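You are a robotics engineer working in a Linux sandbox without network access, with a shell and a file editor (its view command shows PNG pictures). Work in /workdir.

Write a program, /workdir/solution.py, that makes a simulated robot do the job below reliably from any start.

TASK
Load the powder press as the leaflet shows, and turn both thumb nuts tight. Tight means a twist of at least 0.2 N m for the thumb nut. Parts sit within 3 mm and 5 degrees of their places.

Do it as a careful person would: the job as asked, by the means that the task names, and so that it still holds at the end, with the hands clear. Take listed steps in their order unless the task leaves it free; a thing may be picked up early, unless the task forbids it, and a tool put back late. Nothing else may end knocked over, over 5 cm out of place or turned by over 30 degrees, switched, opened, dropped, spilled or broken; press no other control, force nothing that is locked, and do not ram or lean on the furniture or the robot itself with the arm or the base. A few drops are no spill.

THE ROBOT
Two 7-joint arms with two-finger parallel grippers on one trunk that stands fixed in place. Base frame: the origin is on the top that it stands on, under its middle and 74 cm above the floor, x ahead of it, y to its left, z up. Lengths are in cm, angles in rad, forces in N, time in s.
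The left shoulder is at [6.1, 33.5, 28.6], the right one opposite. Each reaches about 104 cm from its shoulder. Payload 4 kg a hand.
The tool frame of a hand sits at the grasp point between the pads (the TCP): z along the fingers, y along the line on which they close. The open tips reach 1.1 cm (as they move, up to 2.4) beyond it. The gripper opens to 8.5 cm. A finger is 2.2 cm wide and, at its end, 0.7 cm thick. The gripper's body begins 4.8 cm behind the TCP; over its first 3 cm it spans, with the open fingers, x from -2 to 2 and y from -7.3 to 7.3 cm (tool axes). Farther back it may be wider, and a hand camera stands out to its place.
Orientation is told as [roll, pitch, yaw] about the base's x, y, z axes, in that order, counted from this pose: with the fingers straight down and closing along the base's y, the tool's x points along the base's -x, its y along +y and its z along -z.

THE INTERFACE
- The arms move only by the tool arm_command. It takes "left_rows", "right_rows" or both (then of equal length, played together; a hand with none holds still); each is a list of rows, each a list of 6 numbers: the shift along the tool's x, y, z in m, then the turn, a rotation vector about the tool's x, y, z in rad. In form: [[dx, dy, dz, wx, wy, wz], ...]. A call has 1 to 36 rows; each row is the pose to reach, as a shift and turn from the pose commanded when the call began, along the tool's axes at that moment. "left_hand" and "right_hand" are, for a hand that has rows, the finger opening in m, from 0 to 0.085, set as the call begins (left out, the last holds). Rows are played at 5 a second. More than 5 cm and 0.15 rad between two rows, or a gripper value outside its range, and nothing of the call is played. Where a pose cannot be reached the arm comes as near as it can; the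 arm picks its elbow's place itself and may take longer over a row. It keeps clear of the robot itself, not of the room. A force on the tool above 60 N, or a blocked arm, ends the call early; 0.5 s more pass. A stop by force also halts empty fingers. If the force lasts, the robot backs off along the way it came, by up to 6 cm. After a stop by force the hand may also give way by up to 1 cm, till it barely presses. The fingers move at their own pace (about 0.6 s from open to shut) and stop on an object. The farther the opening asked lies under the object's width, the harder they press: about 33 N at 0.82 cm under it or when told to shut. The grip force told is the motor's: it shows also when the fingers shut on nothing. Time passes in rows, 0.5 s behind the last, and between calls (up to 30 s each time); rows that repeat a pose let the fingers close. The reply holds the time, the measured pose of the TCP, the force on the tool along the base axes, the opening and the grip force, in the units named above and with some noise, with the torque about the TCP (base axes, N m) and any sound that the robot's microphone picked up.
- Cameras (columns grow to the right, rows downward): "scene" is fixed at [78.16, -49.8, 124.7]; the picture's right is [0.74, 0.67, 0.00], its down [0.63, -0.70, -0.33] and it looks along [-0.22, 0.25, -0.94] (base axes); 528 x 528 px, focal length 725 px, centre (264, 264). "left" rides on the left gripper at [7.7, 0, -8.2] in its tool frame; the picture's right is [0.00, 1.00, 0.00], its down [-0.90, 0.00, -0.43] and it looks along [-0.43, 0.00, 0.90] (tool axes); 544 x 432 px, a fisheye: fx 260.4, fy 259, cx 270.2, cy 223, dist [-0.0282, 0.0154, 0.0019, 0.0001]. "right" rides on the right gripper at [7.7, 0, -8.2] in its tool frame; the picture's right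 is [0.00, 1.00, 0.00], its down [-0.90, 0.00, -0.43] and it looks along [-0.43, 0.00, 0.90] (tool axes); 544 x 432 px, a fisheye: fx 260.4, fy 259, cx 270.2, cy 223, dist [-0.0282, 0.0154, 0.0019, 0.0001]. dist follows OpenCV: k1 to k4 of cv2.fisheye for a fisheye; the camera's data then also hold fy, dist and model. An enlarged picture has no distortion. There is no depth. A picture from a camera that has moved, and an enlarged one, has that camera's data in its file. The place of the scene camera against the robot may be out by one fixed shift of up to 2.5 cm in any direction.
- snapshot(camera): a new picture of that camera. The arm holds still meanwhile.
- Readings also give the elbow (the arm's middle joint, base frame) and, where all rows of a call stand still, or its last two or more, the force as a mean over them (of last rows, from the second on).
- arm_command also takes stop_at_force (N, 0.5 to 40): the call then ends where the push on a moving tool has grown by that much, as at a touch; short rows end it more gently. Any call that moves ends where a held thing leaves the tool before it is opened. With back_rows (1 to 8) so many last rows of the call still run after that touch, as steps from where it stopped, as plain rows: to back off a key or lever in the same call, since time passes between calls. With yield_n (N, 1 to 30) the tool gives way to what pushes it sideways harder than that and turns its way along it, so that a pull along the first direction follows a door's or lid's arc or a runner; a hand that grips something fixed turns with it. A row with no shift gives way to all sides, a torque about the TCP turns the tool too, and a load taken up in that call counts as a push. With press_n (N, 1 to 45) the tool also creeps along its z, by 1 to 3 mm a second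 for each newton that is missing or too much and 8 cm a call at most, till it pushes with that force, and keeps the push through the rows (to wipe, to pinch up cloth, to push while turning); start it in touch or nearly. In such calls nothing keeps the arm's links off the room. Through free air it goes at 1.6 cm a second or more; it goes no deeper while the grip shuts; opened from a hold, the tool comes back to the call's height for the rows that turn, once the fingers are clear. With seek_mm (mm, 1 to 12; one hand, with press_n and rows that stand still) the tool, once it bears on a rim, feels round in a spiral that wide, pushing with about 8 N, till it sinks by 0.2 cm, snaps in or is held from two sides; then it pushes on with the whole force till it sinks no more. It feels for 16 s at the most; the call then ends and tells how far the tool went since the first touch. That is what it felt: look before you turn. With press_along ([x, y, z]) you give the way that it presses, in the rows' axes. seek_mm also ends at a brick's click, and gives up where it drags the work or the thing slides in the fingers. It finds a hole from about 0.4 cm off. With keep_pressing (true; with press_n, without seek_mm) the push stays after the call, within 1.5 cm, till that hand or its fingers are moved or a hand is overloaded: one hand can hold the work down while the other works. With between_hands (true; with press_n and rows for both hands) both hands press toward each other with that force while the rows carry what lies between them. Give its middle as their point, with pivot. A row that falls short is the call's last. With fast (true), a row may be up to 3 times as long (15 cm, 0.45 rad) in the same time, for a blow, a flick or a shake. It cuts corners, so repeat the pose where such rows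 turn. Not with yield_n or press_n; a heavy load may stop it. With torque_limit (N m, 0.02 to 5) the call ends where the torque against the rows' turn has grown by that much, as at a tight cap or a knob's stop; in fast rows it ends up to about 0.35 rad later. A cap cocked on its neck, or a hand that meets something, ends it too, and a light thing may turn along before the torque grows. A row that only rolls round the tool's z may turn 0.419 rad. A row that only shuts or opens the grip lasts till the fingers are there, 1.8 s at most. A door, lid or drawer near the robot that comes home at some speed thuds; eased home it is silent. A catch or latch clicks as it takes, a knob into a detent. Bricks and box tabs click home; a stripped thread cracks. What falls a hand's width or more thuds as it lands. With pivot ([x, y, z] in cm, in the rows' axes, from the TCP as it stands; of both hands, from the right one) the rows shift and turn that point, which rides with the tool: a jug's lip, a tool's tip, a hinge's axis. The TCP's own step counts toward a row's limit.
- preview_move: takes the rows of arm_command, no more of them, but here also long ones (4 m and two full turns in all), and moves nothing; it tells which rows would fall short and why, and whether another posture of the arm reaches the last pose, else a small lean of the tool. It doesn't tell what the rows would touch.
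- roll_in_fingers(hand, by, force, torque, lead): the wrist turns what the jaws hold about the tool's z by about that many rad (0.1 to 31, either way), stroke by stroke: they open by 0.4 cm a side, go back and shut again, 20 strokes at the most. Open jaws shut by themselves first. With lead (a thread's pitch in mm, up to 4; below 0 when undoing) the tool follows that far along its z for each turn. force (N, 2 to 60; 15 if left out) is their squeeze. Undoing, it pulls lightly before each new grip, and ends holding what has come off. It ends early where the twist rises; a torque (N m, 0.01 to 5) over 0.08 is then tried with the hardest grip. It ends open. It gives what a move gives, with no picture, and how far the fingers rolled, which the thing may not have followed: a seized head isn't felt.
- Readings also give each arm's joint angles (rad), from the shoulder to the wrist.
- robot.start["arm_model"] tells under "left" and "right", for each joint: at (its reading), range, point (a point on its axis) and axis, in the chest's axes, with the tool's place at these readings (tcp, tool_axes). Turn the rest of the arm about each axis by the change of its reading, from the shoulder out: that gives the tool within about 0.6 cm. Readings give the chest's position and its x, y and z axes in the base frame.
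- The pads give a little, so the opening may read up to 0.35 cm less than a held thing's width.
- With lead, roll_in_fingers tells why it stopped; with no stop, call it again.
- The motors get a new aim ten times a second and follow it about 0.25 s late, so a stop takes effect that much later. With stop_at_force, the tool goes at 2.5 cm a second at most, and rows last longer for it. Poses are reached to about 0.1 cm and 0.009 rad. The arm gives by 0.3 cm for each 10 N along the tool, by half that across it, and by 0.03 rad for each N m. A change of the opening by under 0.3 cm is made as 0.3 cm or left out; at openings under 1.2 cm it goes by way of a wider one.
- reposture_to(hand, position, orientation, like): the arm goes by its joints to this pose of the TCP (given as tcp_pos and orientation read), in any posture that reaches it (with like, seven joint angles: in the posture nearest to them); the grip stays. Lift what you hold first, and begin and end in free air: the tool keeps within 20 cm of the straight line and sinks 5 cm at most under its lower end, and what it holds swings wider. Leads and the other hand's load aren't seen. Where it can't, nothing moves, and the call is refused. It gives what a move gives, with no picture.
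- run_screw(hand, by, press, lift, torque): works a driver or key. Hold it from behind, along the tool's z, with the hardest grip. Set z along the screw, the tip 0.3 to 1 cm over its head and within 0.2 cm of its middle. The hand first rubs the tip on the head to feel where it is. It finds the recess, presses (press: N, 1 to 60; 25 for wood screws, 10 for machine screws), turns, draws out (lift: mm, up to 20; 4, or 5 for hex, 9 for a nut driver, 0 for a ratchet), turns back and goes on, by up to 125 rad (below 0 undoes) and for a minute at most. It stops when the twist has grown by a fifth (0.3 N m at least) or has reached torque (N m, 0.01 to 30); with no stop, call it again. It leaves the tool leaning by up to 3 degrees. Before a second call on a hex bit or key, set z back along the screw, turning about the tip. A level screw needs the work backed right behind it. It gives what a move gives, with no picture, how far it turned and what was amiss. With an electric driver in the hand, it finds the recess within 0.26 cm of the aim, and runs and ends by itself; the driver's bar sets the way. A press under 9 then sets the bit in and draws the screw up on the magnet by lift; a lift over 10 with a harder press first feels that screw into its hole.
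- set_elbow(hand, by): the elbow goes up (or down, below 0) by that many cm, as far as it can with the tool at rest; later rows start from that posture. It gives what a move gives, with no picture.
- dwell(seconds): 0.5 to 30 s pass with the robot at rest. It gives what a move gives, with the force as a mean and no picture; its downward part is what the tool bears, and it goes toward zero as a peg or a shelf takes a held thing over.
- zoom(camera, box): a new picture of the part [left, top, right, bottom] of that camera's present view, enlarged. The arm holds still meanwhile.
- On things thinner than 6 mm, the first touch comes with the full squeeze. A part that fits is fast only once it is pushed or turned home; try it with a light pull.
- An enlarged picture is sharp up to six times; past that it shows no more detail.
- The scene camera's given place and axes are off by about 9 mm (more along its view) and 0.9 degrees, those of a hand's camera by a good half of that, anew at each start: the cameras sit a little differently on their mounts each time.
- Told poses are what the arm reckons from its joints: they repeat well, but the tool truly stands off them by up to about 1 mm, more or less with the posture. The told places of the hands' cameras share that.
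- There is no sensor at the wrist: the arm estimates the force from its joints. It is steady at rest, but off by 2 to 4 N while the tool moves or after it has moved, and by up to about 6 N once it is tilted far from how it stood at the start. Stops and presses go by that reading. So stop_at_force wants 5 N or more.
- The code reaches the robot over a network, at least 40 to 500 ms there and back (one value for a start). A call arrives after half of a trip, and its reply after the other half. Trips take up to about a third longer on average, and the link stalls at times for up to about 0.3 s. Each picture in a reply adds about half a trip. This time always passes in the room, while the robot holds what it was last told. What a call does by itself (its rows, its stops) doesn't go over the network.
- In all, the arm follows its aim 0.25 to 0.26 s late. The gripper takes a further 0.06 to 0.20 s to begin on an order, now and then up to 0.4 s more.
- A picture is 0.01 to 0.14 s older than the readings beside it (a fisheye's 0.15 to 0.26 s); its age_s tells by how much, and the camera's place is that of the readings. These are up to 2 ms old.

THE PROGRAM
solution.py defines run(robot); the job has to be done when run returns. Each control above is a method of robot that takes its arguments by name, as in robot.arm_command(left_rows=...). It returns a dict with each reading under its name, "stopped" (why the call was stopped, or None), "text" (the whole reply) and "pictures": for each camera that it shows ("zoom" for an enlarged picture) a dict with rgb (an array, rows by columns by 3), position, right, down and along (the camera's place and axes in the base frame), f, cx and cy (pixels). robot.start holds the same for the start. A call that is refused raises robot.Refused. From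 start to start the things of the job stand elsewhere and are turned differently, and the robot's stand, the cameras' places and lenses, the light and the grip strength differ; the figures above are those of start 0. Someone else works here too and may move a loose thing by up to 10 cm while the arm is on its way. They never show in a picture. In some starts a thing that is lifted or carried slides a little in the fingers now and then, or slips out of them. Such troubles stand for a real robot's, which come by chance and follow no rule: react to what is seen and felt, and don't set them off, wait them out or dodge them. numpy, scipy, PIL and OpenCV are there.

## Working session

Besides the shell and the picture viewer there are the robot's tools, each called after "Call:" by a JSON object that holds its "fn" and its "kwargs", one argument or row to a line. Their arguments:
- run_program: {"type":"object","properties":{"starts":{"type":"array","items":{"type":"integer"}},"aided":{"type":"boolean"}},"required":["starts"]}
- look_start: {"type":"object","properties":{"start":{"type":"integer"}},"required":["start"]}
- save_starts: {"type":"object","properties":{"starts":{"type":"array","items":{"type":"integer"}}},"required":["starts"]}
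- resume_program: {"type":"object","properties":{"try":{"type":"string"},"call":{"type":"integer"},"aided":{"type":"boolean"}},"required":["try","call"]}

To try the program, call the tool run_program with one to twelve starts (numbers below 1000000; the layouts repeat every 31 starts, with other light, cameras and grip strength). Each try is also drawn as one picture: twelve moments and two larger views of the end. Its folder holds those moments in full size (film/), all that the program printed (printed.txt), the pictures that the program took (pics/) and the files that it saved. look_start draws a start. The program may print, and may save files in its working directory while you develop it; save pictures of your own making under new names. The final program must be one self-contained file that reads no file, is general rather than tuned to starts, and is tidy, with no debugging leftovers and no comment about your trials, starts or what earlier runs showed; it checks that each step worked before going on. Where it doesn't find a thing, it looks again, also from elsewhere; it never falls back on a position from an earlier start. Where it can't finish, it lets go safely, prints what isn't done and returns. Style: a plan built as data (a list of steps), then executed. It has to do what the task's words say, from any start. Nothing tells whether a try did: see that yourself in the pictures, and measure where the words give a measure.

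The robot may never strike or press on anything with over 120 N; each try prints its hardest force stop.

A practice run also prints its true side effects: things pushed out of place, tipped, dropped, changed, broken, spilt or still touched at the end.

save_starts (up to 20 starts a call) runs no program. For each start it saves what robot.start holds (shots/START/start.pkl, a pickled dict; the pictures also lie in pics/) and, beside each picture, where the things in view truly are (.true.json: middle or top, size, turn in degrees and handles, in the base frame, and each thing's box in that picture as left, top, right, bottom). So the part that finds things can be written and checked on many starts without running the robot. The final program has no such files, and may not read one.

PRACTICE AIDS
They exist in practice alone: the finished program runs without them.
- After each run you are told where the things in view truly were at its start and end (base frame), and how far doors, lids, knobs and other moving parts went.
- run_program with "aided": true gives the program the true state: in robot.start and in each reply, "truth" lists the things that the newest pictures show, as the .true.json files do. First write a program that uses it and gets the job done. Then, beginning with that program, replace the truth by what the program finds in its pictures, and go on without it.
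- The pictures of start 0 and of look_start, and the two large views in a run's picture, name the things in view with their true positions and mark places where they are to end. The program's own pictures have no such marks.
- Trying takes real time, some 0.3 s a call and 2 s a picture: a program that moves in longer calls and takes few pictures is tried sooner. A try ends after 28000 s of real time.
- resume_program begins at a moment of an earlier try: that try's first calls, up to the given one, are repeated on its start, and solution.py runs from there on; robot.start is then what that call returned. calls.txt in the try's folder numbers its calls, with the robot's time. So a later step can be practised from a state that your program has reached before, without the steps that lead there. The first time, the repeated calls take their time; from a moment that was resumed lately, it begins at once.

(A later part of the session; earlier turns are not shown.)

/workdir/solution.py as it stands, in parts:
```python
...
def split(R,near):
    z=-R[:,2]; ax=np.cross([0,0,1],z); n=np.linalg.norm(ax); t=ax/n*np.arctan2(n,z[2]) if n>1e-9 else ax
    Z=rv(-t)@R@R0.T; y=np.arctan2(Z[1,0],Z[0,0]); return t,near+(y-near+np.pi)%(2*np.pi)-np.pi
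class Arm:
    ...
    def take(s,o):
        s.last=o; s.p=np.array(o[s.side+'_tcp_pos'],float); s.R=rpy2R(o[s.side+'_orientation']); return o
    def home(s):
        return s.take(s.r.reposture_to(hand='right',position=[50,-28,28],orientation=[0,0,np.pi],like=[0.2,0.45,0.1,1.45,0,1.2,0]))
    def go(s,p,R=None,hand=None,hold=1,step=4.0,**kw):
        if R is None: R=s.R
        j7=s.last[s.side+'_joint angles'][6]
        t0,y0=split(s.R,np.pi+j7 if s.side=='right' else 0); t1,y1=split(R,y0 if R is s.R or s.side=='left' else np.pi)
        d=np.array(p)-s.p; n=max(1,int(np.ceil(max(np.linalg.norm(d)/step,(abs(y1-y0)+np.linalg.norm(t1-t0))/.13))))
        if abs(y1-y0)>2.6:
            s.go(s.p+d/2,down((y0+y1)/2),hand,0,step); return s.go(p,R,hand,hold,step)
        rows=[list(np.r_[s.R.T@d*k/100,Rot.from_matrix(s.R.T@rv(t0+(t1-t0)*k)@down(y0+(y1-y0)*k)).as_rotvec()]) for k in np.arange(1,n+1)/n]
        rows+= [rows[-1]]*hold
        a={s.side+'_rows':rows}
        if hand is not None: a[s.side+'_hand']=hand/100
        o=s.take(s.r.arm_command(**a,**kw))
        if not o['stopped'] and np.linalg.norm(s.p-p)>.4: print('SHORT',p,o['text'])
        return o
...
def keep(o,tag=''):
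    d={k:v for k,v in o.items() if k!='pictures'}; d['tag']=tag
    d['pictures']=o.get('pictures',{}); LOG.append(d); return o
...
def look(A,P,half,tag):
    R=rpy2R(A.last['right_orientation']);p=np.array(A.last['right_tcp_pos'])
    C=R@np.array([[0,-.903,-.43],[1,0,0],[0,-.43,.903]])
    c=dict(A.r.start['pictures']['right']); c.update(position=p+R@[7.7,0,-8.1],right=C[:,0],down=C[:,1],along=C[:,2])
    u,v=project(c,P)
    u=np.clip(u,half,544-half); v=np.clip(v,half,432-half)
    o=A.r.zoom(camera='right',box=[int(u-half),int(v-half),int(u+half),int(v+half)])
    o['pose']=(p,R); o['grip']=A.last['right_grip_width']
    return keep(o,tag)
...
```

```bash
mkdir -p /workdir/src; cd /workdir/src; cat > a_core.py <<'E'
"""Loads the powder press as its leaflet shows and turns both thumb nuts tight.

The right arm does the work. Parts are found by colour and outline in the hand camera's pictures,
and their poses are measured by fitting edge models to enlarged pictures. Lengths are in cm.
"""
import itertools
from dataclasses import dataclass, field

import cv2
import numpy as np
from scipy.spatial.transform import Rotation

X, Y, Z = np.eye(3)
PI = np.pi


class Trouble(Exception):
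    """Something did not go as planned."""


# ---------------------------------------------------------------- geometry

def turn(vector):
    return Rotation.from_rotvec(vector).as_matrix()


def turn_of(matrix):
    return Rotation.from_matrix(matrix).as_rotvec()


def unit(vector):
    return vector / np.maximum(np.linalg.norm(vector, axis=-1, keepdims=True), 1e-9)


def swing(a, b):
    """The shortest turn, as a rotation vector, that takes direction a to direction b."""
    axis = np.cross(a, b)
    size = np.linalg.norm(axis)
    return (axis / size if size > 1e-9 else X) * np.arctan2(size, np.dot(a, b))


def angle(a, b):
    return float(np.linalg.norm(swing(a, b)))


def wrap(value, near=0.0, period=2 * PI):
    return near + (value - near + period / 2) % period - period / 2


class Pose:
    def __init__(self, p=(0, 0, 0), R=np.eye(3)):
        self.p, self.R = np.array(p, float), R

    def __call__(self, points):
        return np.asarray(points, float) @ self.R.T + self.p

    def __matmul__(self, other):
        return Pose(self(other.p), self.R @ other.R)

    def local(self, points):
        return (np.asarray(points, float) - self.p) @ self.R

    def inverse(self):
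        return Pose(-self.p @ self.R, self.R.T)

    def moved(self, shift, spin=(0, 0, 0)):
        return Pose(self.p + shift, turn(spin) @ self.R)

    def at_height(self, z):
        return Pose([self.p[0], self.p[1], z], self.R)

    @property
    def axis(self):
        return self.R[:, 2]

    @property
    def heading(self):
        return np.arctan2(self.R[1, 0], self.R[0, 0])


# ---------------------------------------------------------------- the arm

FINGERS_DOWN = np.diag([-1.0, 1.0, -1.0])
SHOULDER = np.array([6.1, -33.5, 28.6])
WRIST_TO_TCP = 31.0
WRIST_REACH = (26.5, 71.5)
OPEN = 8.5
TRAVEL_Z = 14.0


def hand_axes(yaw, lean=(0, 0, 0)):
    return turn(lean) @ turn(yaw * Z) @ FINGERS_DOWN


def yaw_and_lean(R, near=PI):
    lean = swing(-Z, R[:, 2])
    return wrap(Pose(R=turn(-lean) @ R @ FINGERS_DOWN).heading, near), lean


def reachable(pose):
    return WRIST_REACH[0] < np.linalg.norm(pose([0, 0, -WRIST_TO_TCP]) - SHOULDER) < WRIST_REACH[1]


def tip_reach(opening):
    """How far the fingertips stand beyond the TCP."""
    return np.sqrt(5.75 ** 2 - (opening / 2 - 0.55) ** 2) - 3.33


class Arm:
    def __init__(self, robot, side):
        self.robot, self.side = robot, side
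        self.offset = np.zeros(3)  # from the arm's own reckoning to the one that the pictures carry
        self.reply = robot.start

    def read(self, name):
        return self.reply[f"{self.side}_{name}"]

    @property
    def pose(self):
        R = Rotation.from_euler("xyz", self.read("orientation")).as_matrix() @ FINGERS_DOWN
        return Pose(self.read("tcp_pos") + self.offset, R)

    @property
    def opening(self):
        return self.read("grip_width")

    def call(self, control, **arguments):
        self.reply = getattr(self.robot, control)(**arguments)
        return self.reply["stopped"]

    def play(self, rows, opening=None, **options):
        options[f"{self.side}_rows"] = [[float(v) for v in row] for row in rows]
        if opening is not None:
            options[f"{self.side}_hand"] = float(np.clip(opening, 0, OPEN)) / 100
        return self.call("arm_command", **options)

    def grip(self, opening):
        self.play([np.zeros(6)] * 4, opening)

    def path(self, goals, step):
        """Poses a row apart. The working hand's yaw stays within the range of its wrist."""
        here = self.pose
        working = self.side == "right"
        yaw, lean = yaw_and_lean(here.R, PI + self.read("joint angles")[6] if working else 0.0)
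        state, states = np.r_[here.p, lean, yaw], []
        for goal in goals:
            yaw, lean = yaw_and_lean(goal.R, state[6])
            if working and abs(yaw - state[6]) > 0.2:
                yaw = wrap(yaw, PI)
            change = np.r_[goal.p, lean, yaw] - state
            count = int(max(np.linalg.norm(change[:3]) / step, (np.linalg.norm(change[3:6]) + abs(change[6])) / 0.135)) + 1
            states += [state + change * (k + 1) / count for k in range(count)]
            state = states[-1]
        return [Pose(s[:3], hand_axes(s[6], s[3:6])) for s in states]

    def move(self, *goals, step=4.0, opening=None, **options):
        """Goes through the goals; returns why it was stopped, or None."""
        poses = self.path(goals, step)
        poses.append(poses[-1])
        while poses:
            here, rows = self.pose.inverse(), []
            while poses and len(rows) < 36 and (not rows or np.linalg.norm(rows[-1][3:]) < 2.7):
                row = here @ poses.pop(0)
                rows.append(np.r_[row.p / 100, turn_of(row.R)])
            stopped = self.play(rows, opening, **options)
            if stopped:
                return stopped
            if np.linalg.norm(here(self.pose.p) - row.p) > 0.6 or np.linalg.norm(turn_of(row.R.T @ here.R @ self.pose.R)) > 0.06:
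                return "the arm fell short"
        return None

    def go(self, *goals, **options):
        stopped = self.move(*goals, **options)
        if stopped:
            raise Trouble(stopped)

    def travel(self, goal, **options):
        """Goes to the goal above everything on the table."""
        here = self.pose
        self.go(here.at_height(max(here.p[2], TRAVEL_Z)), goal.at_height(max(goal.p[2], TRAVEL_Z)), goal, **options)

    def reposture(self):
        """Takes the working posture: elbow up, wrist in the middle of its range."""
        stopped = self.call("reposture_to", hand=self.side, position=[48, -28, 30], orientation=[0, 0, PI],
                            like=[0.2, 0.45, 0.1, 1.45, 0.0, 1.2, 0.0])
        if stopped:
            raise Trouble(stopped)


# ---------------------------------------------------------------- the hand camera

MOUNT = Pose([7.7, 0.0, -8.1], np.array([[0, -0.9028, -0.43], [1, 0, 0], [0, -0.43, 0.9028]]))


def mount_error(values):
    return Pose(values[:3], turn(values[3:6]))


class View:
    """A picture of the hand camera, with the pose of the tool when it was taken."""

    def __init__(self, picture, opening, error):
        self.lens, self.rgb, self.opening = picture, picture["rgb"], opening
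        u, _, v = np.linalg.svd(np.c_[picture["right"], picture["down"], picture["along"]])
        self.told = Pose(picture["position"], u @ v)
        self.tool = self.told @ MOUNT.inverse()
        self.camera = self.told @ error
        self.smooth = cv2.GaussianBlur(self.rgb.astype(np.float32), (0, 0), 0.9)

    def project(self, points, camera=None):
        return to_pixels(self.lens, (camera or self.camera).local(points))

    def scale(self, point):
        """Pixels to the cm at that point."""
        return self.lens["f"] / max(self.camera.local(point)[2], 1.0)

    def inside(self, pixels, border=3):
        height, width = self.rgb.shape[:2]
        return ((pixels > border) & (pixels < [width - 1 - border, height - 1 - border])).all(-1)

    def sample(self, pixels):
        pixels = pixels.astype(np.float32)
        return cv2.remap(self.smooth, pixels[..., 0], pixels[..., 1], cv2.INTER_LINEAR, borderMode=cv2.BORDER_REPLICATE)


def to_pixels(lens, points):
    xy, depth = points[..., :2], points[..., 2:]
    if lens.get("model") == "fisheye":
        theta = np.arctan2(np.linalg.norm(xy, axis=-1, keepdims=True), depth)
        xy = unit(xy) * theta * (1 + sum(k * theta ** (2 * i + 2) for i, k in enumerate(lens["dist"])))
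    else:
        xy = xy / np.maximum(depth, 0.1)
    return xy * [lens["f"], lens.get("fy", lens["f"])] + [lens["cx"] - 0.5, lens["cy"] - 0.5]


class Camera:
    def __init__(self, robot, arm):
        self.robot, self.arm = robot, arm
        self.lens = robot.start["pictures"]["right"]
        self.error = Pose()

    def view(self, picture):
        view = View(picture, self.arm.opening, self.error)
        self.arm.offset = view.tool.p - self.arm.read("tcp_pos")
        return view

    def wide(self):
        return self.view(self.robot.snapshot(camera="right")["pictures"]["right"])

    def close(self, points, margin):
        """An enlarged picture that holds the points with a margin round them."""
        around = np.asarray(points, float).reshape(-1, 1, 3) + margin * np.r_[np.eye(3), -np.eye(3)]
        pixels = to_pixels(self.lens, (self.arm.pose @ MOUNT @ self.error).local(around.reshape(-1, 3)))
        low, high = pixels.min(0), pixels.max(0)
        half = np.clip((high - low).max() / 2, 46, 170)
        middle = np.clip((low + high) / 2, half, np.array(self.lens["rgb"].shape[1::-1]) - half)
        box = [int(v) for v in np.r_[middle - half, middle + half]]
        return self.view(self.robot.zoom(camera="right", box=box)["pictures"]["zoom"])


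def viewpoint(target, sideways, yaw=PI):
    """A pose within reach, above everything on the table, from which the camera sees the target."""
    outward = unit((target - SHOULDER) * [1, 1, 0])
    for lean in np.radians([0, 8, -8, 16, -16, 24, -24, 32, -32, 40, -40]):
        R = hand_axes(yaw, np.cross(outward, Z) * lean)
        pose = Pose(target - R @ [2.5, sideways, 12.0], R)
        pose = pose.at_height(max(pose.p[2], TRAVEL_Z + 5 * abs(lean)))
        if reachable(pose):
            return pose
    raise Trouble("it lies out of reach")


SURVEYS = [[Pose([x, -18, 32], hand_axes(PI / 2)) for x in (28, 47, 65)],
           [Pose([x, y, 26], hand_axes(PI, Y * lean)) for x, y, lean in
            ((68, -30, -0.3), (68, -10, -0.3), (46, -10, 0), (46, -30, 0), (28, -26, 0.2), (28, -12, 0.2))]]
CALIBRATION_VIEWS = [(5, -4, 21, PI / 2), (-4, -5, 14, PI / 2), (-6, -6, 15, PI), (4, 4, 16, 1.5 * PI),
                     (-3, 2, 21, 1.5 * PI), (4, 4, 20, PI), (0, 0, 13, PI)]
E
cat > d_log.py <<'E'


import pickle as _pk
class _Log:
    def __init__(s, robot):
        s._r=robot; s.start=robot.start; s.Refused=robot.Refused; s.log=[('start',{},s._slim(robot.start))]
    def _slim(s,o):
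        o=dict(o); o.pop('text',None)
        if o.get('pictures'):
            o['pictures']={c:{k:(cv2.imencode('.png',v)[1] if k=='rgb' else v) for k,v in p.items()} for c,p in o['pictures'].items()}
        return o
    def note(s,*a): s.log.append(('note',a,None))
    def __getattr__(s,n):
        def f(**k):
            o=getattr(s._r,n)(**k); s.log.append((n,k,s._slim(o))); return o
        return f
    def dump(s): _pk.dump(s.log,open('log.pkl','wb'))
E
cat > e_collect.py <<'E'
def run(robot):
    robot=_Log(robot)
    try:
        T=robot.start['truth']
        left=Arm(robot,'left'); arm=Arm(robot,'right'); cam=Camera(robot,arm)
        left.go(left.pose.at_height(41),Pose([52,18,42],left.pose.R)); print('left elbow',left.read('elbow'))
        arm.reposture()
        for k,S in enumerate(SURVEYS):
            for p in S:
                s=arm.move(p); robot.note('survey',k); cam.wide()
                if s: print('survey',p.p,s)
        T={(t['name'],round(t['centre'][0]),round(t['centre'][1])):t for n,_,o in robot.log if o for t in o.get('truth',[])}
        T=list(T.values()); robot.note('truth',T)
        b=np.array([t for t in T if 'bed' in t['name']][0]['centre'])*[1,1,0]
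        box=b+np.array([[x,y,2.6] for x in(-6.8,6.8) for y in (-4.2,4.2)]+[[-4.6,0,9.4],[4.6,0,9.4]])
        for x,y,z,yaw in CALIBRATION_VIEWS:
            s=arm.move(Pose(b+[x,y,z],hand_axes(yaw))); robot.note('cal'); cam.close(box,1.5)
            if s: print('cal',x,y,z,s)
        for t in sorted(T,key=lambda t:t['centre'][0]):
            n=t['name'].split()[-1]
            if n in('bed','board','leaflet'): continue
            c=np.array(t['centre'])
            pts=[c] if n!='bridge' else [c+turn(np.radians(t['yaw'])*Z)@X*k for k in(-5,5)]
            for side in (-5,5):
                p=viewpoint(c,side); s=arm.move(p); robot.note('part',n,t); cam.close(pts,4.2)
                if s: print(n,c,p.p.round(1),s,arm.pose.p.round(1),arm.read('joint angles'))
        print('elbow',arm.read('elbow'))
        arm.grip(0); print('grip',arm.read('finger_force'))
    finally:
        robot.dump()
E
cat a_core.py d_log.py e_collect.py > ../solution.py
```

```text
(no output)
```

Call:
{"fn": "run_program", "kwargs": {
  "starts": [9,22,4,25,20,26],
  "aided": true
}}

```text
start 9: the program ran to its end; ended at 74 s after 63 calls; force stops 0; side effects: none; picture: runs/009_start9/film.png
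truly, at the start (base frame, cm): blush powder pan middle [35.5, -25.7, 1.3], turned 134.0 degrees; guide ring middle [31.5, -15.6, 1.8], turned -136.0 degrees; pressing tile middle [12.5, -15.8, 0.6], turned 135.0 degrees; plunger middle [70.8, -9.6, 2.0], turned -58.0 degrees; press bridge middle [45.5, -25.7, 2.4], turned 0.0 degrees; thumb nut middle [37.8, -32.8, 1.3], turned -34.0 degrees; thumb nut middle [71.7, -17.2, 1.6], turned -23.0 degrees; press leaflet middle [46.7, 11.1, 13.3], turned -8.0 degrees; press bed middle [45.5, -14.2, 5.1], turned 0.0 degrees; brown work board middle [45.5, -18.2, 0.9], turned 0.0 degrees
truly, at the end (base frame, cm): blush powder pan middle [35.5, -25.7, 1.3], turned 134.0 degrees; guide ring middle [31.5, -15.6, 1.8], turned -136.0 degrees; pressing tile middle [12.5, -15.8, 0.6], turned 135.0 degrees; plunger middle [70.8, -9.6, 2.0], turned -58.0 degrees; press bridge middle [45.5, -25.7, 2.4], turned 0.0 degrees; thumb nut middle [37.8, -32.8, 1.3], turned -34.0 degrees; thumb nut middle [71.7, -17.2, 1.6], turned -23.0 degrees; press bed middle [45.5, -14.2, 5.1], turned 0.0 degrees; brown work board middle [45.5, -18.2, 0.9], turned 0.0 degrees; press leaflet middle [46.7, 11.1, 13.3], turned -8.0 degrees
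left elbow [22.29, 26.5, 66.81]
elbow [41.4, -26.0, 50.2]
grip 32.6

start 22: the program ran to its end; ended at 91 s after 63 calls; force stops 0; side effects: none; picture: runs/009_start22/film.png
truly, at the start (base frame, cm): blush powder pan middle [32.0, -10.7, 1.3], turned 0.0 degrees; guide ring middle [33.8, -16.8, 1.8], turned 178.0 degrees; pressing tile middle [56.0, -19.7, 1.4], turned -112.0 degrees; plunger middle [43.9, -32.9, 1.8], turned 125.0 degrees; press bridge middle [45.0, -24.6, 2.4], turned -155.0 degrees; thumb nut middle [54.8, -29.4, 1.6], turned -149.0 degrees; thumb nut middle [74.1, -16.3, 1.3], turned 49.0 degrees; press leaflet middle [41.2, 12.5, 13.3], turned -13.0 degrees; press bed middle [45.5, -14.2, 5.1], turned 0.0 degrees; brown work board middle [45.5, -18.2, 0.9], turned 0.0 degrees
truly, at the end (base frame, cm): blush powder pan middle [32.0, -10.7, 1.3], turned 0.0 degrees; guide ring middle [33.8, -16.8, 1.8], turned 178.0 degrees; pressing tile middle [56.0, -19.7, 1.4], turned -112.0 degrees; plunger middle [43.9, -32.9, 1.8], turned 125.0 degrees; press bridge middle [45.0, -24.6, 2.4], turned -155.0 degrees; thumb nut middle [54.8, -29.4, 1.6], turned -149.0 degrees; thumb nut middle [74.1, -16.3, 1.3], turned 49.0 degrees; press bed middle [45.5, -14.2, 5.1], turned 0.0 degrees; brown work board middle [45.5, -18.2, 0.9], turned 0.0 degrees; press leaflet middle [41.2, 12.5, 13.3], turned -13.0 degrees
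left elbow [24.7, 32.21, 66.31]
elbow [43.3, -24.68, 46.2]
grip 25.1

start 4: the program ran to its end; ended at 96 s after 63 calls; force stops 0; side effects: none; picture: runs/009_start4/film.png
truly, at the start (base frame, cm): blush powder pan middle [37.0, -10.7, 1.3], turned 0.0 degrees; guide ring middle [37.0, -19.2, 1.8], turned 0.0 degrees; pressing tile middle [22.1, -18.6, 1.3], turned 39.0 degrees; plunger middle [77.8, -13.9, 2.0], turned 11.0 degrees; press bridge middle [46.2, -26.5, 2.1], turned 89.0 degrees; thumb nut middle [69.7, -6.2, 1.6], turned -108.0 degrees; thumb nut middle [75.7, -19.8, 1.6], turned -110.0 degrees; press leaflet middle [52.1, 11.1, 13.3], turned -7.0 degrees; press bed middle [50.5, -14.2, 5.1], turned 0.0 degrees; brown work board middle [50.5, -18.2, 0.9], turned 0.0 degrees
truly, at the end (base frame, cm): blush powder pan middle [37.0, -10.7, 1.3], turned 0.0 degrees; guide ring middle [37.0, -19.2, 1.8], turned 0.0 degrees; pressing tile middle [22.1, -18.6, 1.3], turned 39.0 degrees; plunger middle [77.8, -13.9, 2.0], turned 11.0 degrees; press bridge middle [46.2, -26.5, 2.1], turned 89.0 degrees; thumb nut middle [69.7, -6.2, 1.6], turned -108.0 degrees; thumb nut middle [75.7, -19.8, 1.6], turned -110.0 degrees; press bed middle [50.5, -14.2, 5.1], turned 0.0 degrees; brown work board middle [50.5, -18.2, 0.9], turned 0.0 degrees; press leaflet middle [52.1, 11.1, 13.3], turned -7.0 degrees
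left elbow [22.3, 26.8, 66.91]
elbow [42.1, -25.6, 48.82]
grip 21.1

start 25: the program ran to its end; ended at 76 s after 63 calls; force stops 0; side effects: none; picture: runs/009_start25/film.png
truly, at the start (base frame, cm): blush powder pan middle [37.1, -24.4, 1.3], turned -6.0 degrees; guide ring middle [44.4, -24.7, 1.8], turned -118.0 degrees; pressing tile middle [24.3, -23.1, 1.4], turned -114.0 degrees; plunger middle [66.5, -26.0, 2.0], turned -23.0 degrees; press bridge middle [56.3, -26.6, 2.0], turned 117.0 degrees; thumb nut middle [82.6, -12.8, 0.8], turned -1.0 degrees; thumb nut middle [75.1, -22.1, 1.6], turned 170.0 degrees; press leaflet middle [51.9, 11.3, 13.3], turned 1.0 degrees; press bed middle [50.5, -14.2, 5.1], turned 0.0 degrees; brown work board middle [50.5, -18.2, 0.9], turned 0.0 degrees
truly, at the end (base frame, cm): blush powder pan middle [37.1, -24.4, 1.3], turned -6.0 degrees; guide ring middle [44.4, -24.7, 1.8], turned -118.0 degrees; pressing tile middle [24.3, -23.1, 1.4], turned -114.0 degrees; plunger middle [66.5, -26.0, 2.0], turned -23.0 degrees; press bridge middle [56.3, -26.6, 2.0], turned 117.0 degrees; thumb nut middle [82.6, -12.8, 0.8], turned -1.0 degrees; thumb nut middle [75.1, -22.1, 1.6], turned 170.0 degrees; press bed middle [50.5, -14.2, 5.1], turned 0.0 degrees; brown work board middle [50.5, -18.2, 0.9], turned 0.0 degrees; press leaflet middle [51.9, 11.3, 13.3], turned 1.0 degrees
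left elbow [23.9, 30.81, 66.6]
elbow [41.51, -26.01, 50.12]
grip 35.7

start 20: the program ran to its end; ended at 98 s after 63 calls; force stops 0; side effects: none; picture: runs/009_start20/film.png
truly, at the start (base frame, cm): blush powder pan middle [42.0, -10.7, 1.3], turned 0.0 degrees; guide ring middle [43.3, -18.6, 1.8], turned -56.0 degrees; pressing tile middle [42.9, -27.0, 1.4], turned 54.0 degrees; plunger middle [69.1, -25.3, 2.0], turned -151.0 degrees; press bridge middle [58.8, -26.4, 2.4], turned 68.0 degrees; thumb nut middle [50.3, -27.2, 1.6], turned 68.0 degrees; thumb nut middle [79.8, -20.7, 1.6], turned 41.0 degrees; press leaflet middle [54.7, 10.6, 13.3], turned -5.0 degrees; press bed middle [55.5, -14.2, 5.1], turned 0.0 degrees; brown work board middle [55.5, -18.2, 0.9], turned 0.0 degrees
truly, at the end (base frame, cm): blush powder pan middle [42.0, -10.7, 1.3], turned 0.0 degrees; guide ring middle [43.3, -18.6, 1.8], turned -56.0 degrees; pressing tile middle [42.9, -27.0, 1.4], turned 54.0 degrees; plunger middle [69.1, -25.3, 2.0], turned -151.0 degrees; press bridge middle [58.8, -26.4, 2.4], turned 68.0 degrees; thumb nut middle [50.3, -27.2, 1.6], turned 68.0 degrees; thumb nut middle [79.8, -20.7, 1.6], turned 41.0 degrees; press bed middle [55.5, -14.2, 5.1], turned 0.0 degrees; brown work board middle [55.5, -18.2, 0.9], turned 0.0 degrees; press leaflet middle [54.7, 10.6, 13.3], turned -5.0 degrees
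left elbow [22.31, 26.7, 66.9]
elbow [42.5, -29.2, 49.2]
grip 28.8

start 26: the program ran to its end; ended at 75 s after 63 calls; force stops 0; side effects: none; picture: runs/009_start26/film.png
truly, at the start (base frame, cm): blush powder pan middle [37.0, -10.7, 1.3], turned 0.0 degrees; guide ring middle [40.5, -23.8, 1.8], turned -162.0 degrees; pressing tile middle [45.2, -5.2, 1.4], turned -159.0 degrees; plunger middle [48.8, -31.5, 2.0], turned -13.0 degrees; press bridge middle [55.0, -23.1, 1.9], turned 180.0 degrees; thumb nut middle [71.1, -5.7, 1.6], turned -131.0 degrees; thumb nut middle [69.6, -20.9, 1.6], turned 55.0 degrees; press leaflet middle [53.3, 10.7, 13.3], turned -1.0 degrees; brown work board middle [50.5, -18.2, 0.9], turned 0.0 degrees; press bed middle [50.5, -14.2, 5.1], turned 0.0 degrees
truly, at the end (base frame, cm): blush powder pan middle [37.0, -10.7, 1.3], turned 0.0 degrees; guide ring middle [40.5, -23.8, 1.8], turned -162.0 degrees; pressing tile middle [45.2, -5.2, 1.4], turned -159.0 degrees; plunger middle [48.8, -31.5, 2.0], turned -13.0 degrees; press bridge middle [55.0, -23.1, 1.9], turned 180.0 degrees; thumb nut middle [71.1, -5.7, 1.6], turned -131.0 degrees; thumb nut middle [69.6, -20.9, 1.6], turned 55.0 degrees; press leaflet middle [53.3, 10.7, 13.3], turned -1.0 degrees; press bed middle [50.5, -14.2, 5.1], turned 0.0 degrees; brown work board middle [50.5, -18.2, 0.9], turned 0.0 degrees
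left elbow [26.81, 35.1, 65.12]
elbow [39.41, -22.38, 51.9]
grip 22.1
```

Call:
{"fn": "run_program", "kwargs": {
  "starts": [32,33,41,42,44,46,47,50,52,60,61,36],
  "aided": true
}}

```text
start 32: the program ran to its end; ended at 106 s after 63 calls; force stops 0; side effects: none; picture: runs/010_start32/film.png
truly, at the start (base frame, cm): blush powder pan middle [39.5, -24.6, 1.3], turned 36.0 degrees; guide ring middle [35.6, -16.8, 1.8], turned 102.0 degrees; pressing tile middle [32.1, -28.7, 1.4], turned 128.0 degrees; plunger middle [65.8, -19.6, 2.0], turned -49.0 degrees; press bridge middle [48.2, -25.4, 2.3], turned -151.0 degrees; thumb nut middle [51.6, -33.2, 1.1], turned -27.0 degrees; thumb nut middle [75.8, -16.4, 1.6], turned 132.0 degrees; press leaflet middle [54.1, 12.0, 13.3], turned 9.0 degrees; press bed middle [50.5, -14.2, 5.1], turned 0.0 degrees; brown work board middle [50.5, -18.2, 0.9], turned 0.0 degrees
truly, at the end (base frame, cm): blush powder pan middle [39.5, -24.6, 1.3], turned 36.0 degrees; guide ring middle [35.6, -16.8, 1.8], turned 102.0 degrees; pressing tile middle [32.1, -28.7, 1.4], turned 128.0 degrees; plunger middle [65.8, -19.6, 2.0], turned -49.0 degrees; press bridge middle [48.2, -25.4, 2.3], turned -151.0 degrees; thumb nut middle [51.6, -33.2, 1.1], turned -27.0 degrees; thumb nut middle [75.8, -16.4, 1.6], turned 132.0 degrees; press bed middle [50.5, -14.2, 5.1], turned 0.0 degrees; brown work board middle [50.5, -18.2, 0.9], turned 0.0 degrees; press leaflet middle [54.1, 12.0, 13.3], turned 9.0 degrees
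left elbow [24.8, 32.29, 66.19]
elbow [41.11, -28.49, 51.38]
grip 17.8

start 33: the program ran to its end; ended at 95 s after 63 calls; force stops 0; side effects: none; picture: runs/010_start33/film.png
truly, at the start (base frame, cm): blush powder pan middle [36.2, -25.0, 1.3], turned 57.0 degrees; guide ring middle [36.8, -17.3, 1.8], turned -23.0 degrees; pressing tile middle [21.2, -20.5, 1.0], turned 139.0 degrees; plunger middle [82.3, -22.4, 1.2], turned -68.0 degrees; press bridge middle [56.9, -21.9, 1.4], turned -175.0 degrees; thumb nut middle [53.3, -34.6, 0.8], turned 180.0 degrees; thumb nut middle [68.8, -20.6, 1.6], turned 172.0 degrees; press leaflet middle [49.6, 12.6, 13.3], turned -12.0 degrees; press bed middle [50.5, -14.2, 5.1], turned 0.0 degrees; brown work board middle [50.5, -18.2, 0.9], turned 0.0 degrees
truly, at the end (base frame, cm): blush powder pan middle [36.2, -25.0, 1.3], turned 57.0 degrees; guide ring middle [36.8, -17.3, 1.8], turned -23.0 degrees; pressing tile middle [21.2, -20.5, 1.0], turned 139.0 degrees; plunger middle [82.3, -22.4, 1.2], turned -68.0 degrees; press bridge middle [56.9, -21.9, 1.4], turned -175.0 degrees; thumb nut middle [53.3, -34.6, 0.8], turned 180.0 degrees; thumb nut middle [68.8, -20.6, 1.6], turned 172.0 degrees; press bed middle [50.5, -14.2, 5.1], turned 0.0 degrees; brown work board middle [50.5, -18.2, 0.9], turned 0.0 degrees; press leaflet middle [49.6, 12.6, 13.3], turned -12.0 degrees
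left elbow [24.6, 32.1, 66.29]
elbow [43.99, -28.39, 46.01]
grip 19.4

start 41: the program ran to its end; ended at 80 s after 63 calls; force stops 0; side effects: none; picture: runs/010_start41/film.png
truly, at the start (base frame, cm): blush powder pan middle [37.3, -12.8, 1.3], turned 147.0 degrees; guide ring middle [37.0, -19.2, 1.8], turned 0.0 degrees; pressing tile middle [21.9, -21.7, 1.2], turned -20.0 degrees; plunger middle [46.5, -34.5, 1.2], turned 107.0 degrees; press bridge middle [52.5, -22.6, 1.9], turned 171.0 degrees; thumb nut middle [57.9, -30.8, 1.6], turned 177.0 degrees; thumb nut middle [71.8, -17.4, 1.6], turned -34.0 degrees; press leaflet middle [46.1, 10.5, 13.3], turned 8.0 degrees; press bed middle [50.5, -14.2, 5.1], turned 0.0 degrees; brown work board middle [50.5, -18.2, 0.9], turned 0.0 degrees
truly, at the end (base frame, cm): blush powder pan middle [37.3, -12.8, 1.3], turned 147.0 degrees; guide ring middle [37.0, -19.2, 1.8], turned 0.0 degrees; pressing tile middle [21.9, -21.7, 1.2], turned -20.0 degrees; plunger middle [46.5, -34.5, 1.2], turned 107.0 degrees; press bridge middle [52.5, -22.6, 1.9], turned 171.0 degrees; thumb nut middle [57.9, -30.8, 1.6], turned 177.0 degrees; thumb nut middle [71.8, -17.4, 1.6], turned -34.0 degrees; press bed middle [50.5, -14.2, 5.1], turned 0.0 degrees; brown work board middle [50.5, -18.2, 0.9], turned 0.0 degrees; press leaflet middle [46.1, 10.5, 13.3], turned 8.0 degrees
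left elbow [24.09, 31.22, 66.51]
elbow [42.0, -27.21, 49.61]
grip 24.4

start 42: the program ran to its end; ended at 101 s after 63 calls; force stops 0; side effects: none; picture: runs/010_start42/film.png
truly, at the start (base frame, cm): blush powder pan middle [37.0, -10.7, 1.3], turned 0.0 degrees; guide ring middle [37.0, -19.2, 1.8], turned 0.0 degrees; pressing tile middle [35.5, -27.8, 1.4], turned -114.0 degrees; plunger middle [79.8, -10.6, 1.7], turned -73.0 degrees; press bridge middle [50.5, -25.7, 2.4], turned 0.0 degrees; thumb nut middle [62.3, -31.1, 1.6], turned -67.0 degrees; thumb nut middle [69.9, -20.7, 1.6], turned -44.0 degrees; press leaflet middle [46.4, 10.3, 13.3], turned -2.0 degrees; press bed middle [50.5, -14.2, 5.1], turned 0.0 degrees; brown work board middle [50.5, -18.2, 0.9], turned 0.0 degrees
truly, at the end (base frame, cm): blush powder pan middle [37.0, -10.7, 1.3], turned 0.0 degrees; guide ring middle [37.0, -19.2, 1.8], turned 0.0 degrees; pressing tile middle [35.5, -27.8, 1.4], turned -114.0 degrees; plunger middle [79.8, -10.6, 1.7], turned -73.0 degrees; press bridge middle [50.5, -25.7, 2.4], turned 0.0 degrees; thumb nut middle [62.3, -31.1, 1.6], turned -67.0 degrees; thumb nut middle [69.9, -20.7, 1.6], turned -44.0 degrees; press bed middle [50.5, -14.2, 5.1], turned 0.0 degrees; brown work board middle [50.5, -18.2, 0.9], turned 0.0 degrees; press leaflet middle [46.4, 10.3, 13.3], turned -2.0 degrees
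left elbow [24.69, 32.32, 66.3]
elbow [40.29, -25.9, 51.91]
grip 26.1

start 44: the program ran to its end; ended at 73 s after 63 calls; force stops 0; side effects: none; picture: runs/010_start44/film.png
truly, at the start (base frame, cm): blush powder pan middle [39.7, -25.6, 1.3], turned 144.0 degrees; guide ring middle [37.0, -19.2, 1.8], turned 0.0 degrees; pressing tile middle [30.2, -19.3, 1.4], turned -103.0 degrees; plunger middle [77.7, -10.9, 2.0], turned 56.0 degrees; press bridge middle [56.6, -25.3, 2.1], turned 152.0 degrees; thumb nut middle [56.2, -33.1, 1.1], turned 128.0 degrees; thumb nut middle [76.4, -19.0, 1.6], turned 153.0 degrees; press leaflet middle [51.0, 12.2, 13.3], turned -4.0 degrees; press bed middle [50.5, -14.2, 5.1], turned 0.0 degrees; brown work board middle [50.5, -18.2, 0.9], turned 0.0 degrees
truly, at the end (base frame, cm): blush powder pan middle [39.7, -25.6, 1.3], turned 144.0 degrees; guide ring middle [37.0, -19.2, 1.8], turned 0.0 degrees; pressing tile middle [30.2, -19.3, 1.4], turned -103.0 degrees; plunger middle [77.7, -10.9, 2.0], turned 56.0 degrees; press bridge middle [56.6, -25.3, 2.1], turned 152.0 degrees; thumb nut middle [56.2, -33.1, 1.1], turned 128.0 degrees; thumb nut middle [76.4, -19.0, 1.6], turned 153.0 degrees; press bed middle [50.5, -14.2, 5.1], turned 0.0 degrees; press leaflet middle [51.0, 12.2, 13.3], turned -4.0 degrees; brown work board middle [50.5, -18.2, 0.9], turned 0.0 degrees
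left elbow [23.89, 30.71, 66.61]
elbow [42.31, -23.4, 47.59]
grip 16.6

start 46: the program ran to its end; ended at 86 s after 63 calls; force stops 0; side effects: none; picture: runs/010_start46/film.png
truly, at the start (base frame, cm): blush powder pan middle [42.0, -10.7, 1.3], turned 0.0 degrees; guide ring middle [42.9, -21.5, 1.8], turned 149.0 degrees; pressing tile middle [46.8, -31.0, 1.4], turned 90.0 degrees; plunger middle [63.3, -5.7, 2.0], turned -11.0 degrees; press bridge middle [60.9, -23.3, 2.0], turned 178.0 degrees; thumb nut middle [71.0, -6.2, 1.6], turned 42.0 degrees; thumb nut middle [79.5, -19.4, 1.6], turned 135.0 degrees; press leaflet middle [55.2, 10.3, 13.3], turned 4.0 degrees; press bed middle [55.5, -14.2, 5.1], turned 0.0 degrees; brown work board middle [55.5, -18.2, 0.9], turned 0.0 degrees
truly, at the end (base frame, cm): blush powder pan middle [42.0, -10.7, 1.3], turned 0.0 degrees; guide ring middle [42.9, -21.5, 1.8], turned 149.0 degrees; pressing tile middle [46.8, -31.0, 1.4], turned 90.0 degrees; plunger middle [63.3, -5.7, 2.0], turned -11.0 degrees; press bridge middle [60.9, -23.3, 2.0], turned 178.0 degrees; thumb nut middle [71.0, -6.2, 1.6], turned 42.0 degrees; thumb nut middle [79.5, -19.4, 1.6], turned 135.0 degrees; press bed middle [55.5, -14.2, 5.1], turned 0.0 degrees; brown work board middle [55.5, -18.2, 0.9], turned 0.0 degrees; press leaflet middle [55.2, 10.3, 13.3], turned 4.0 degrees
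left elbow [25.09, 32.9, 66.11]
elbow [42.7, -28.02, 48.58]
grip 20.8

start 47: the program ran to its end; ended at 80 s after 63 calls; force stops 0; side effects: none; picture: runs/010_start47/film.png
truly, at the start (base frame, cm): blush powder pan middle [37.2, -13.8, 1.3], turned 178.0 degrees; guide ring middle [37.8, -24.6, 1.8], turned 136.0 degrees; pressing tile middle [29.5, -24.1, 1.4], turned -108.0 degrees; plunger middle [60.9, -29.3, 2.0], turned 67.0 degrees; press bridge middle [49.0, -23.9, 2.4], turned 16.0 degrees; thumb nut middle [65.4, -10.6, 1.6], turned -20.0 degrees; thumb nut middle [77.7, -19.0, 1.6], turned -148.0 degrees; press leaflet middle [50.3, 11.7, 13.3], turned 4.0 degrees; press bed middle [50.5, -14.2, 5.1], turned 0.0 degrees; brown work board middle [50.5, -18.2, 0.9], turned 0.0 degrees
truly, at the end (base frame, cm): blush powder pan middle [37.2, -13.8, 1.3], turned 178.0 degrees; guide ring middle [37.8, -24.6, 1.8], turned 136.0 degrees; pressing tile middle [29.5, -24.1, 1.4], turned -108.0 degrees; plunger middle [60.9, -29.3, 2.0], turned 67.0 degrees; press bridge middle [49.0, -23.9, 2.4], turned 16.0 degrees; thumb nut middle [65.4, -10.6, 1.6], turned -20.0 degrees; thumb nut middle [77.7, -19.0, 1.6], turned -148.0 degrees; press bed middle [50.5, -14.2, 5.1], turned 0.0 degrees; brown work board middle [50.5, -18.2, 0.9], turned 0.0 degrees; press leaflet middle [50.3, 11.7, 13.3], turned 4.0 degrees
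left elbow [23.9, 30.8, 66.58]
elbow [41.69, -29.51, 50.58]
grip 26.4

start 50: the program ran to its end; ended at 83 s after 63 calls; force stops 0; side effects: none; picture: runs/010_start50/film.png
truly, at the start (base frame, cm): blush powder pan middle [37.7, -14.9, 1.3], turned -110.0 degrees; guide ring middle [35.2, -24.0, 1.8], turned 170.0 degrees; pressing tile middle [42.1, -31.7, 1.4], turned 40.0 degrees; plunger middle [70.5, -8.5, 2.0], turned -14.0 degrees; press bridge middle [51.0, -23.8, 2.3], turned -171.0 degrees; thumb nut middle [51.4, -6.1, 1.6], turned -61.0 degrees; thumb nut middle [68.9, -17.3, 1.6], turned -124.0 degrees; press leaflet middle [49.0, 11.8, 13.3], turned -9.0 degrees; press bed middle [50.5, -14.2, 5.1], turned 0.0 degrees; brown work board middle [50.5, -18.2, 0.9], turned 0.0 degrees
truly, at the end (base frame, cm): blush powder pan middle [37.7, -14.9, 1.3], turned -110.0 degrees; guide ring middle [35.2, -24.0, 1.8], turned 170.0 degrees; pressing tile middle [42.1, -31.7, 1.4], turned 40.0 degrees; plunger middle [70.5, -8.5, 2.0], turned -14.0 degrees; press bridge middle [51.0, -23.8, 2.3], turned -171.0 degrees; thumb nut middle [51.4, -6.1, 1.6], turned -61.0 degrees; thumb nut middle [68.9, -17.3, 1.6], turned -124.0 degrees; press bed middle [50.5, -14.2, 5.1], turned 0.0 degrees; press leaflet middle [49.0, 11.8, 13.3], turned -9.0 degrees; brown work board middle [50.5, -18.2, 0.9], turned 0.0 degrees
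left elbow [24.61, 32.21, 66.29]
elbow [41.79, -20.9, 47.1]
grip 19.9

start 52: the program ran to its end; ended at 75 s after 63 calls; force stops 0; side effects: none; picture: runs/010_start52/film.png
truly, at the start (base frame, cm): blush powder pan middle [37.3, -12.8, 1.3], turned 162.0 degrees; guide ring middle [37.2, -26.5, 1.8], turned 61.0 degrees; pressing tile middle [24.7, -14.3, 1.4], turned 161.0 degrees; plunger middle [57.7, -33.2, 1.7], turned 174.0 degrees; press bridge middle [50.5, -25.7, 2.4], turned 0.0 degrees; thumb nut middle [65.9, -27.3, 1.6], turned -75.0 degrees; thumb nut middle [69.3, -20.7, 1.6], turned -161.0 degrees; press leaflet middle [53.2, 9.4, 13.3], turned 3.0 degrees; press bed middle [50.5, -14.2, 5.1], turned 0.0 degrees; brown work board middle [50.5, -18.2, 0.9], turned 0.0 degrees
truly, at the end (base frame, cm): blush powder pan middle [37.3, -12.8, 1.3], turned 162.0 degrees; guide ring middle [37.2, -26.5, 1.8], turned 61.0 degrees; pressing tile middle [24.7, -14.3, 1.4], turned 161.0 degrees; plunger middle [57.7, -33.2, 1.7], turned 174.0 degrees; press bridge middle [50.5, -25.7, 2.4], turned 0.0 degrees; thumb nut middle [65.9, -27.3, 1.6], turned -75.0 degrees; thumb nut middle [69.3, -20.7, 1.6], turned -161.0 degrees; press bed middle [50.5, -14.2, 5.1], turned 0.0 degrees; brown work board middle [50.5, -18.2, 0.9], turned 0.0 degrees; press leaflet middle [53.2, 9.4, 13.3], turned 3.0 degrees
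left elbow [23.1, 28.51, 66.82]
elbow [40.19, -30.41, 52.99]
grip 24.4

start 60: the program ran to its end; ended at 81 s after 63 calls; force stops 0; side effects: none; picture: runs/010_start60/film.png
truly, at the start (base frame, cm): blush powder pan middle [37.0, -10.7, 1.3], turned 0.0 degrees; guide ring middle [36.6, -23.7, 1.8], turned -145.0 degrees; pressing tile middle [55.5, -33.1, 1.1], turned 41.0 degrees; plunger middle [72.1, -10.7, 2.0], turned 142.0 degrees; press bridge middle [56.2, -23.1, 1.9], turned 170.0 degrees; thumb nut middle [68.5, -26.3, 1.6], turned 26.0 degrees; thumb nut middle [77.8, -17.1, 1.6], turned 96.0 degrees; press leaflet middle [46.0, 10.7, 13.3], turned 6.0 degrees; press bed middle [50.5, -14.2, 5.1], turned 0.0 degrees; brown work board middle [50.5, -18.2, 0.9], turned 0.0 degrees
truly, at the end (base frame, cm): blush powder pan middle [37.0, -10.7, 1.3], turned 0.0 degrees; guide ring middle [36.6, -23.7, 1.8], turned -145.0 degrees; pressing tile middle [55.5, -33.1, 1.1], turned 41.0 degrees; plunger middle [72.1, -10.7, 2.0], turned 142.0 degrees; press bridge middle [56.2, -23.1, 1.9], turned 170.0 degrees; thumb nut middle [68.5, -26.3, 1.6], turned 26.0 degrees; thumb nut middle [77.8, -17.1, 1.6], turned 96.0 degrees; press bed middle [50.5, -14.2, 5.1], turned 0.0 degrees; brown work board middle [50.5, -18.2, 0.9], turned 0.0 degrees; press leaflet middle [46.0, 10.7, 13.3], turned 6.0 degrees
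left elbow [22.42, 26.71, 66.81]
elbow [41.91, -27.82, 49.91]
grip 24.5

start 61: the program ran to its end; ended at 93 s after 63 calls; force stops 0; side effects: none; picture: runs/010_start61/film.png
truly, at the start (base frame, cm): blush powder pan middle [35.6, -13.1, 1.3], turned 121.0 degrees; guide ring middle [37.5, -21.2, 1.8], turned -31.0 degrees; pressing tile middle [34.8, -29.1, 1.4], turned 25.0 degrees; plunger middle [79.5, -10.4, 1.7], turned -139.0 degrees; press bridge middle [50.5, -25.7, 2.4], turned 0.0 degrees; thumb nut middle [47.2, -4.5, 1.6], turned -159.0 degrees; thumb nut middle [69.0, -20.6, 1.6], turned 141.0 degrees; press leaflet middle [46.4, 12.1, 13.3], turned 2.0 degrees; press bed middle [50.5, -14.2, 5.1], turned 0.0 degrees; brown work board middle [50.5, -18.2, 0.9], turned 0.0 degrees
truly, at the end (base frame, cm): blush powder pan middle [35.6, -13.1, 1.3], turned 121.0 degrees; guide ring middle [37.5, -21.2, 1.8], turned -31.0 degrees; pressing tile middle [34.8, -29.1, 1.4], turned 25.0 degrees; plunger middle [79.5, -10.4, 1.7], turned -139.0 degrees; press bridge middle [50.5, -25.7, 2.4], turned 0.0 degrees; thumb nut middle [47.2, -4.5, 1.6], turned -159.0 degrees; thumb nut middle [69.0, -20.6, 1.6], turned 141.0 degrees; press bed middle [50.5, -14.2, 5.1], turned 0.0 degrees; brown work board middle [50.5, -18.2, 0.9], turned 0.0 degrees; press leaflet middle [46.4, 12.1, 13.3], turned 2.0 degrees
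left elbow [22.9, 28.6, 66.91]
elbow [40.49, -26.29, 51.81]
grip 29.7

start 36: the program ran to its end; ended at 79 s after 63 calls; force stops 0; side effects: none; picture: runs/010_start36/film.png
truly, at the start (base frame, cm): blush powder pan middle [39.1, -16.7, 1.3], turned -30.0 degrees; guide ring middle [35.4, -23.9, 1.8], turned 83.0 degrees; pressing tile middle [24.3, -11.3, 1.4], turned 71.0 degrees; plunger middle [49.6, -5.0, 2.0], turned -179.0 degrees; press bridge middle [55.7, -25.6, 2.2], turned -177.0 degrees; thumb nut middle [49.7, -34.5, 0.8], turned 96.0 degrees; thumb nut middle [73.0, -21.6, 1.6], turned -104.0 degrees; press leaflet middle [51.2, 10.3, 13.3], turned -1.0 degrees; press bed middle [50.5, -14.2, 5.1], turned 0.0 degrees; brown work board middle [50.5, -18.2, 0.9], turned 0.0 degrees
truly, at the end (base frame, cm): blush powder pan middle [39.1, -16.7, 1.3], turned -30.0 degrees; guide ring middle [35.4, -23.9, 1.8], turned 83.0 degrees; pressing tile middle [24.3, -11.3, 1.4], turned 71.0 degrees; plunger middle [49.6, -5.0, 2.0], turned -179.0 degrees; press bridge middle [55.7, -25.6, 2.2], turned -177.0 degrees; thumb nut middle [49.7, -34.5, 0.8], turned 96.0 degrees; thumb nut middle [73.0, -21.6, 1.6], turned -104.0 degrees; press bed middle [50.5, -14.2, 5.1], turned 0.0 degrees; brown work board middle [50.5, -18.2, 0.9], turned 0.0 degrees; press leaflet middle [51.2, 10.3, 13.3], turned -1.0 degrees
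left elbow [24.5, 32.12, 66.31]
elbow [42.2, -29.52, 49.7]
grip 20.0
```

```bash
cd /workdir; cat > dev.py <<'E'
import pickle, glob, sys, time, numpy as np, cv2
from PIL import Image
np.set_printoptions(precision=3,suppress=True,linewidth=170)
def load(path):
    L=pickle.load(open(path+'/log.pkl','rb'))
    for n,a,o in L:
        if o and o.get('pictures'):
            for p in o['pictures'].values(): p['rgb']=cv2.imdecode(p['rgb'],1)
    return L
def shots(L):
    """(note, picture, opening, reply) for every hand picture"""
    note=None; w=8.5; out=[]
    for n,a,o in L:
        if n=='note': note=a; continue
        if 'right_grip_width' in o: w=o['right_grip_width']
        if n in('zoom','snapshot'): out.append((note,list(o['pictures'].values())[0],w,o))
    return out
def truth(L): return [a[1] for n,a,o in L if n=='note' and a[0]=='truth'][0]
def grid(ims,cols,size,out='pics/m1.png'):
    h=int(size*max(i.shape[0]/i.shape[1] for i in ims))
    W=Image.new('RGB',(size*min(cols,len(ims)),h*((len(ims)+cols-1)//cols)))
    for k,i in enumerate(ims): W.paste(Image.fromarray(i).resize((size,int(size*i.shape[0]/i.shape[1])),Image.LANCZOS),(size*(k%cols),h*(k//cols)))
    W.save(out)
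RUNS=sorted(glob.glob('runs/009_*')+glob.glob('runs/010_*'))
E
python3 - <<'E'
from dev import *
sys.path.insert(0,'src'); from a_core import *
ims=[]
for r in RUNS[::2]:
    S=[s for s in shots(load(r)) if s[0]==('survey',0)]
    G=np.stack(np.meshgrid(np.arange(0,100,.15),np.arange(8,-46,-.15),[1.5]),-1)[:,:,0]
    out=np.zeros(G.shape,np.uint8);best=np.full(G.shape[:2],1e9)
    for s in S:
        v=View(s[1],8.5,Pose()); uv=v.project(G); d=abs(G[...,0]-v.camera.p[0]); m=d<best; best[m]=d[m]; out[m]=v.sample(uv)[m]
    ims.append(out)
grid(ims,3,660)
E
```

```text
(no output)
```

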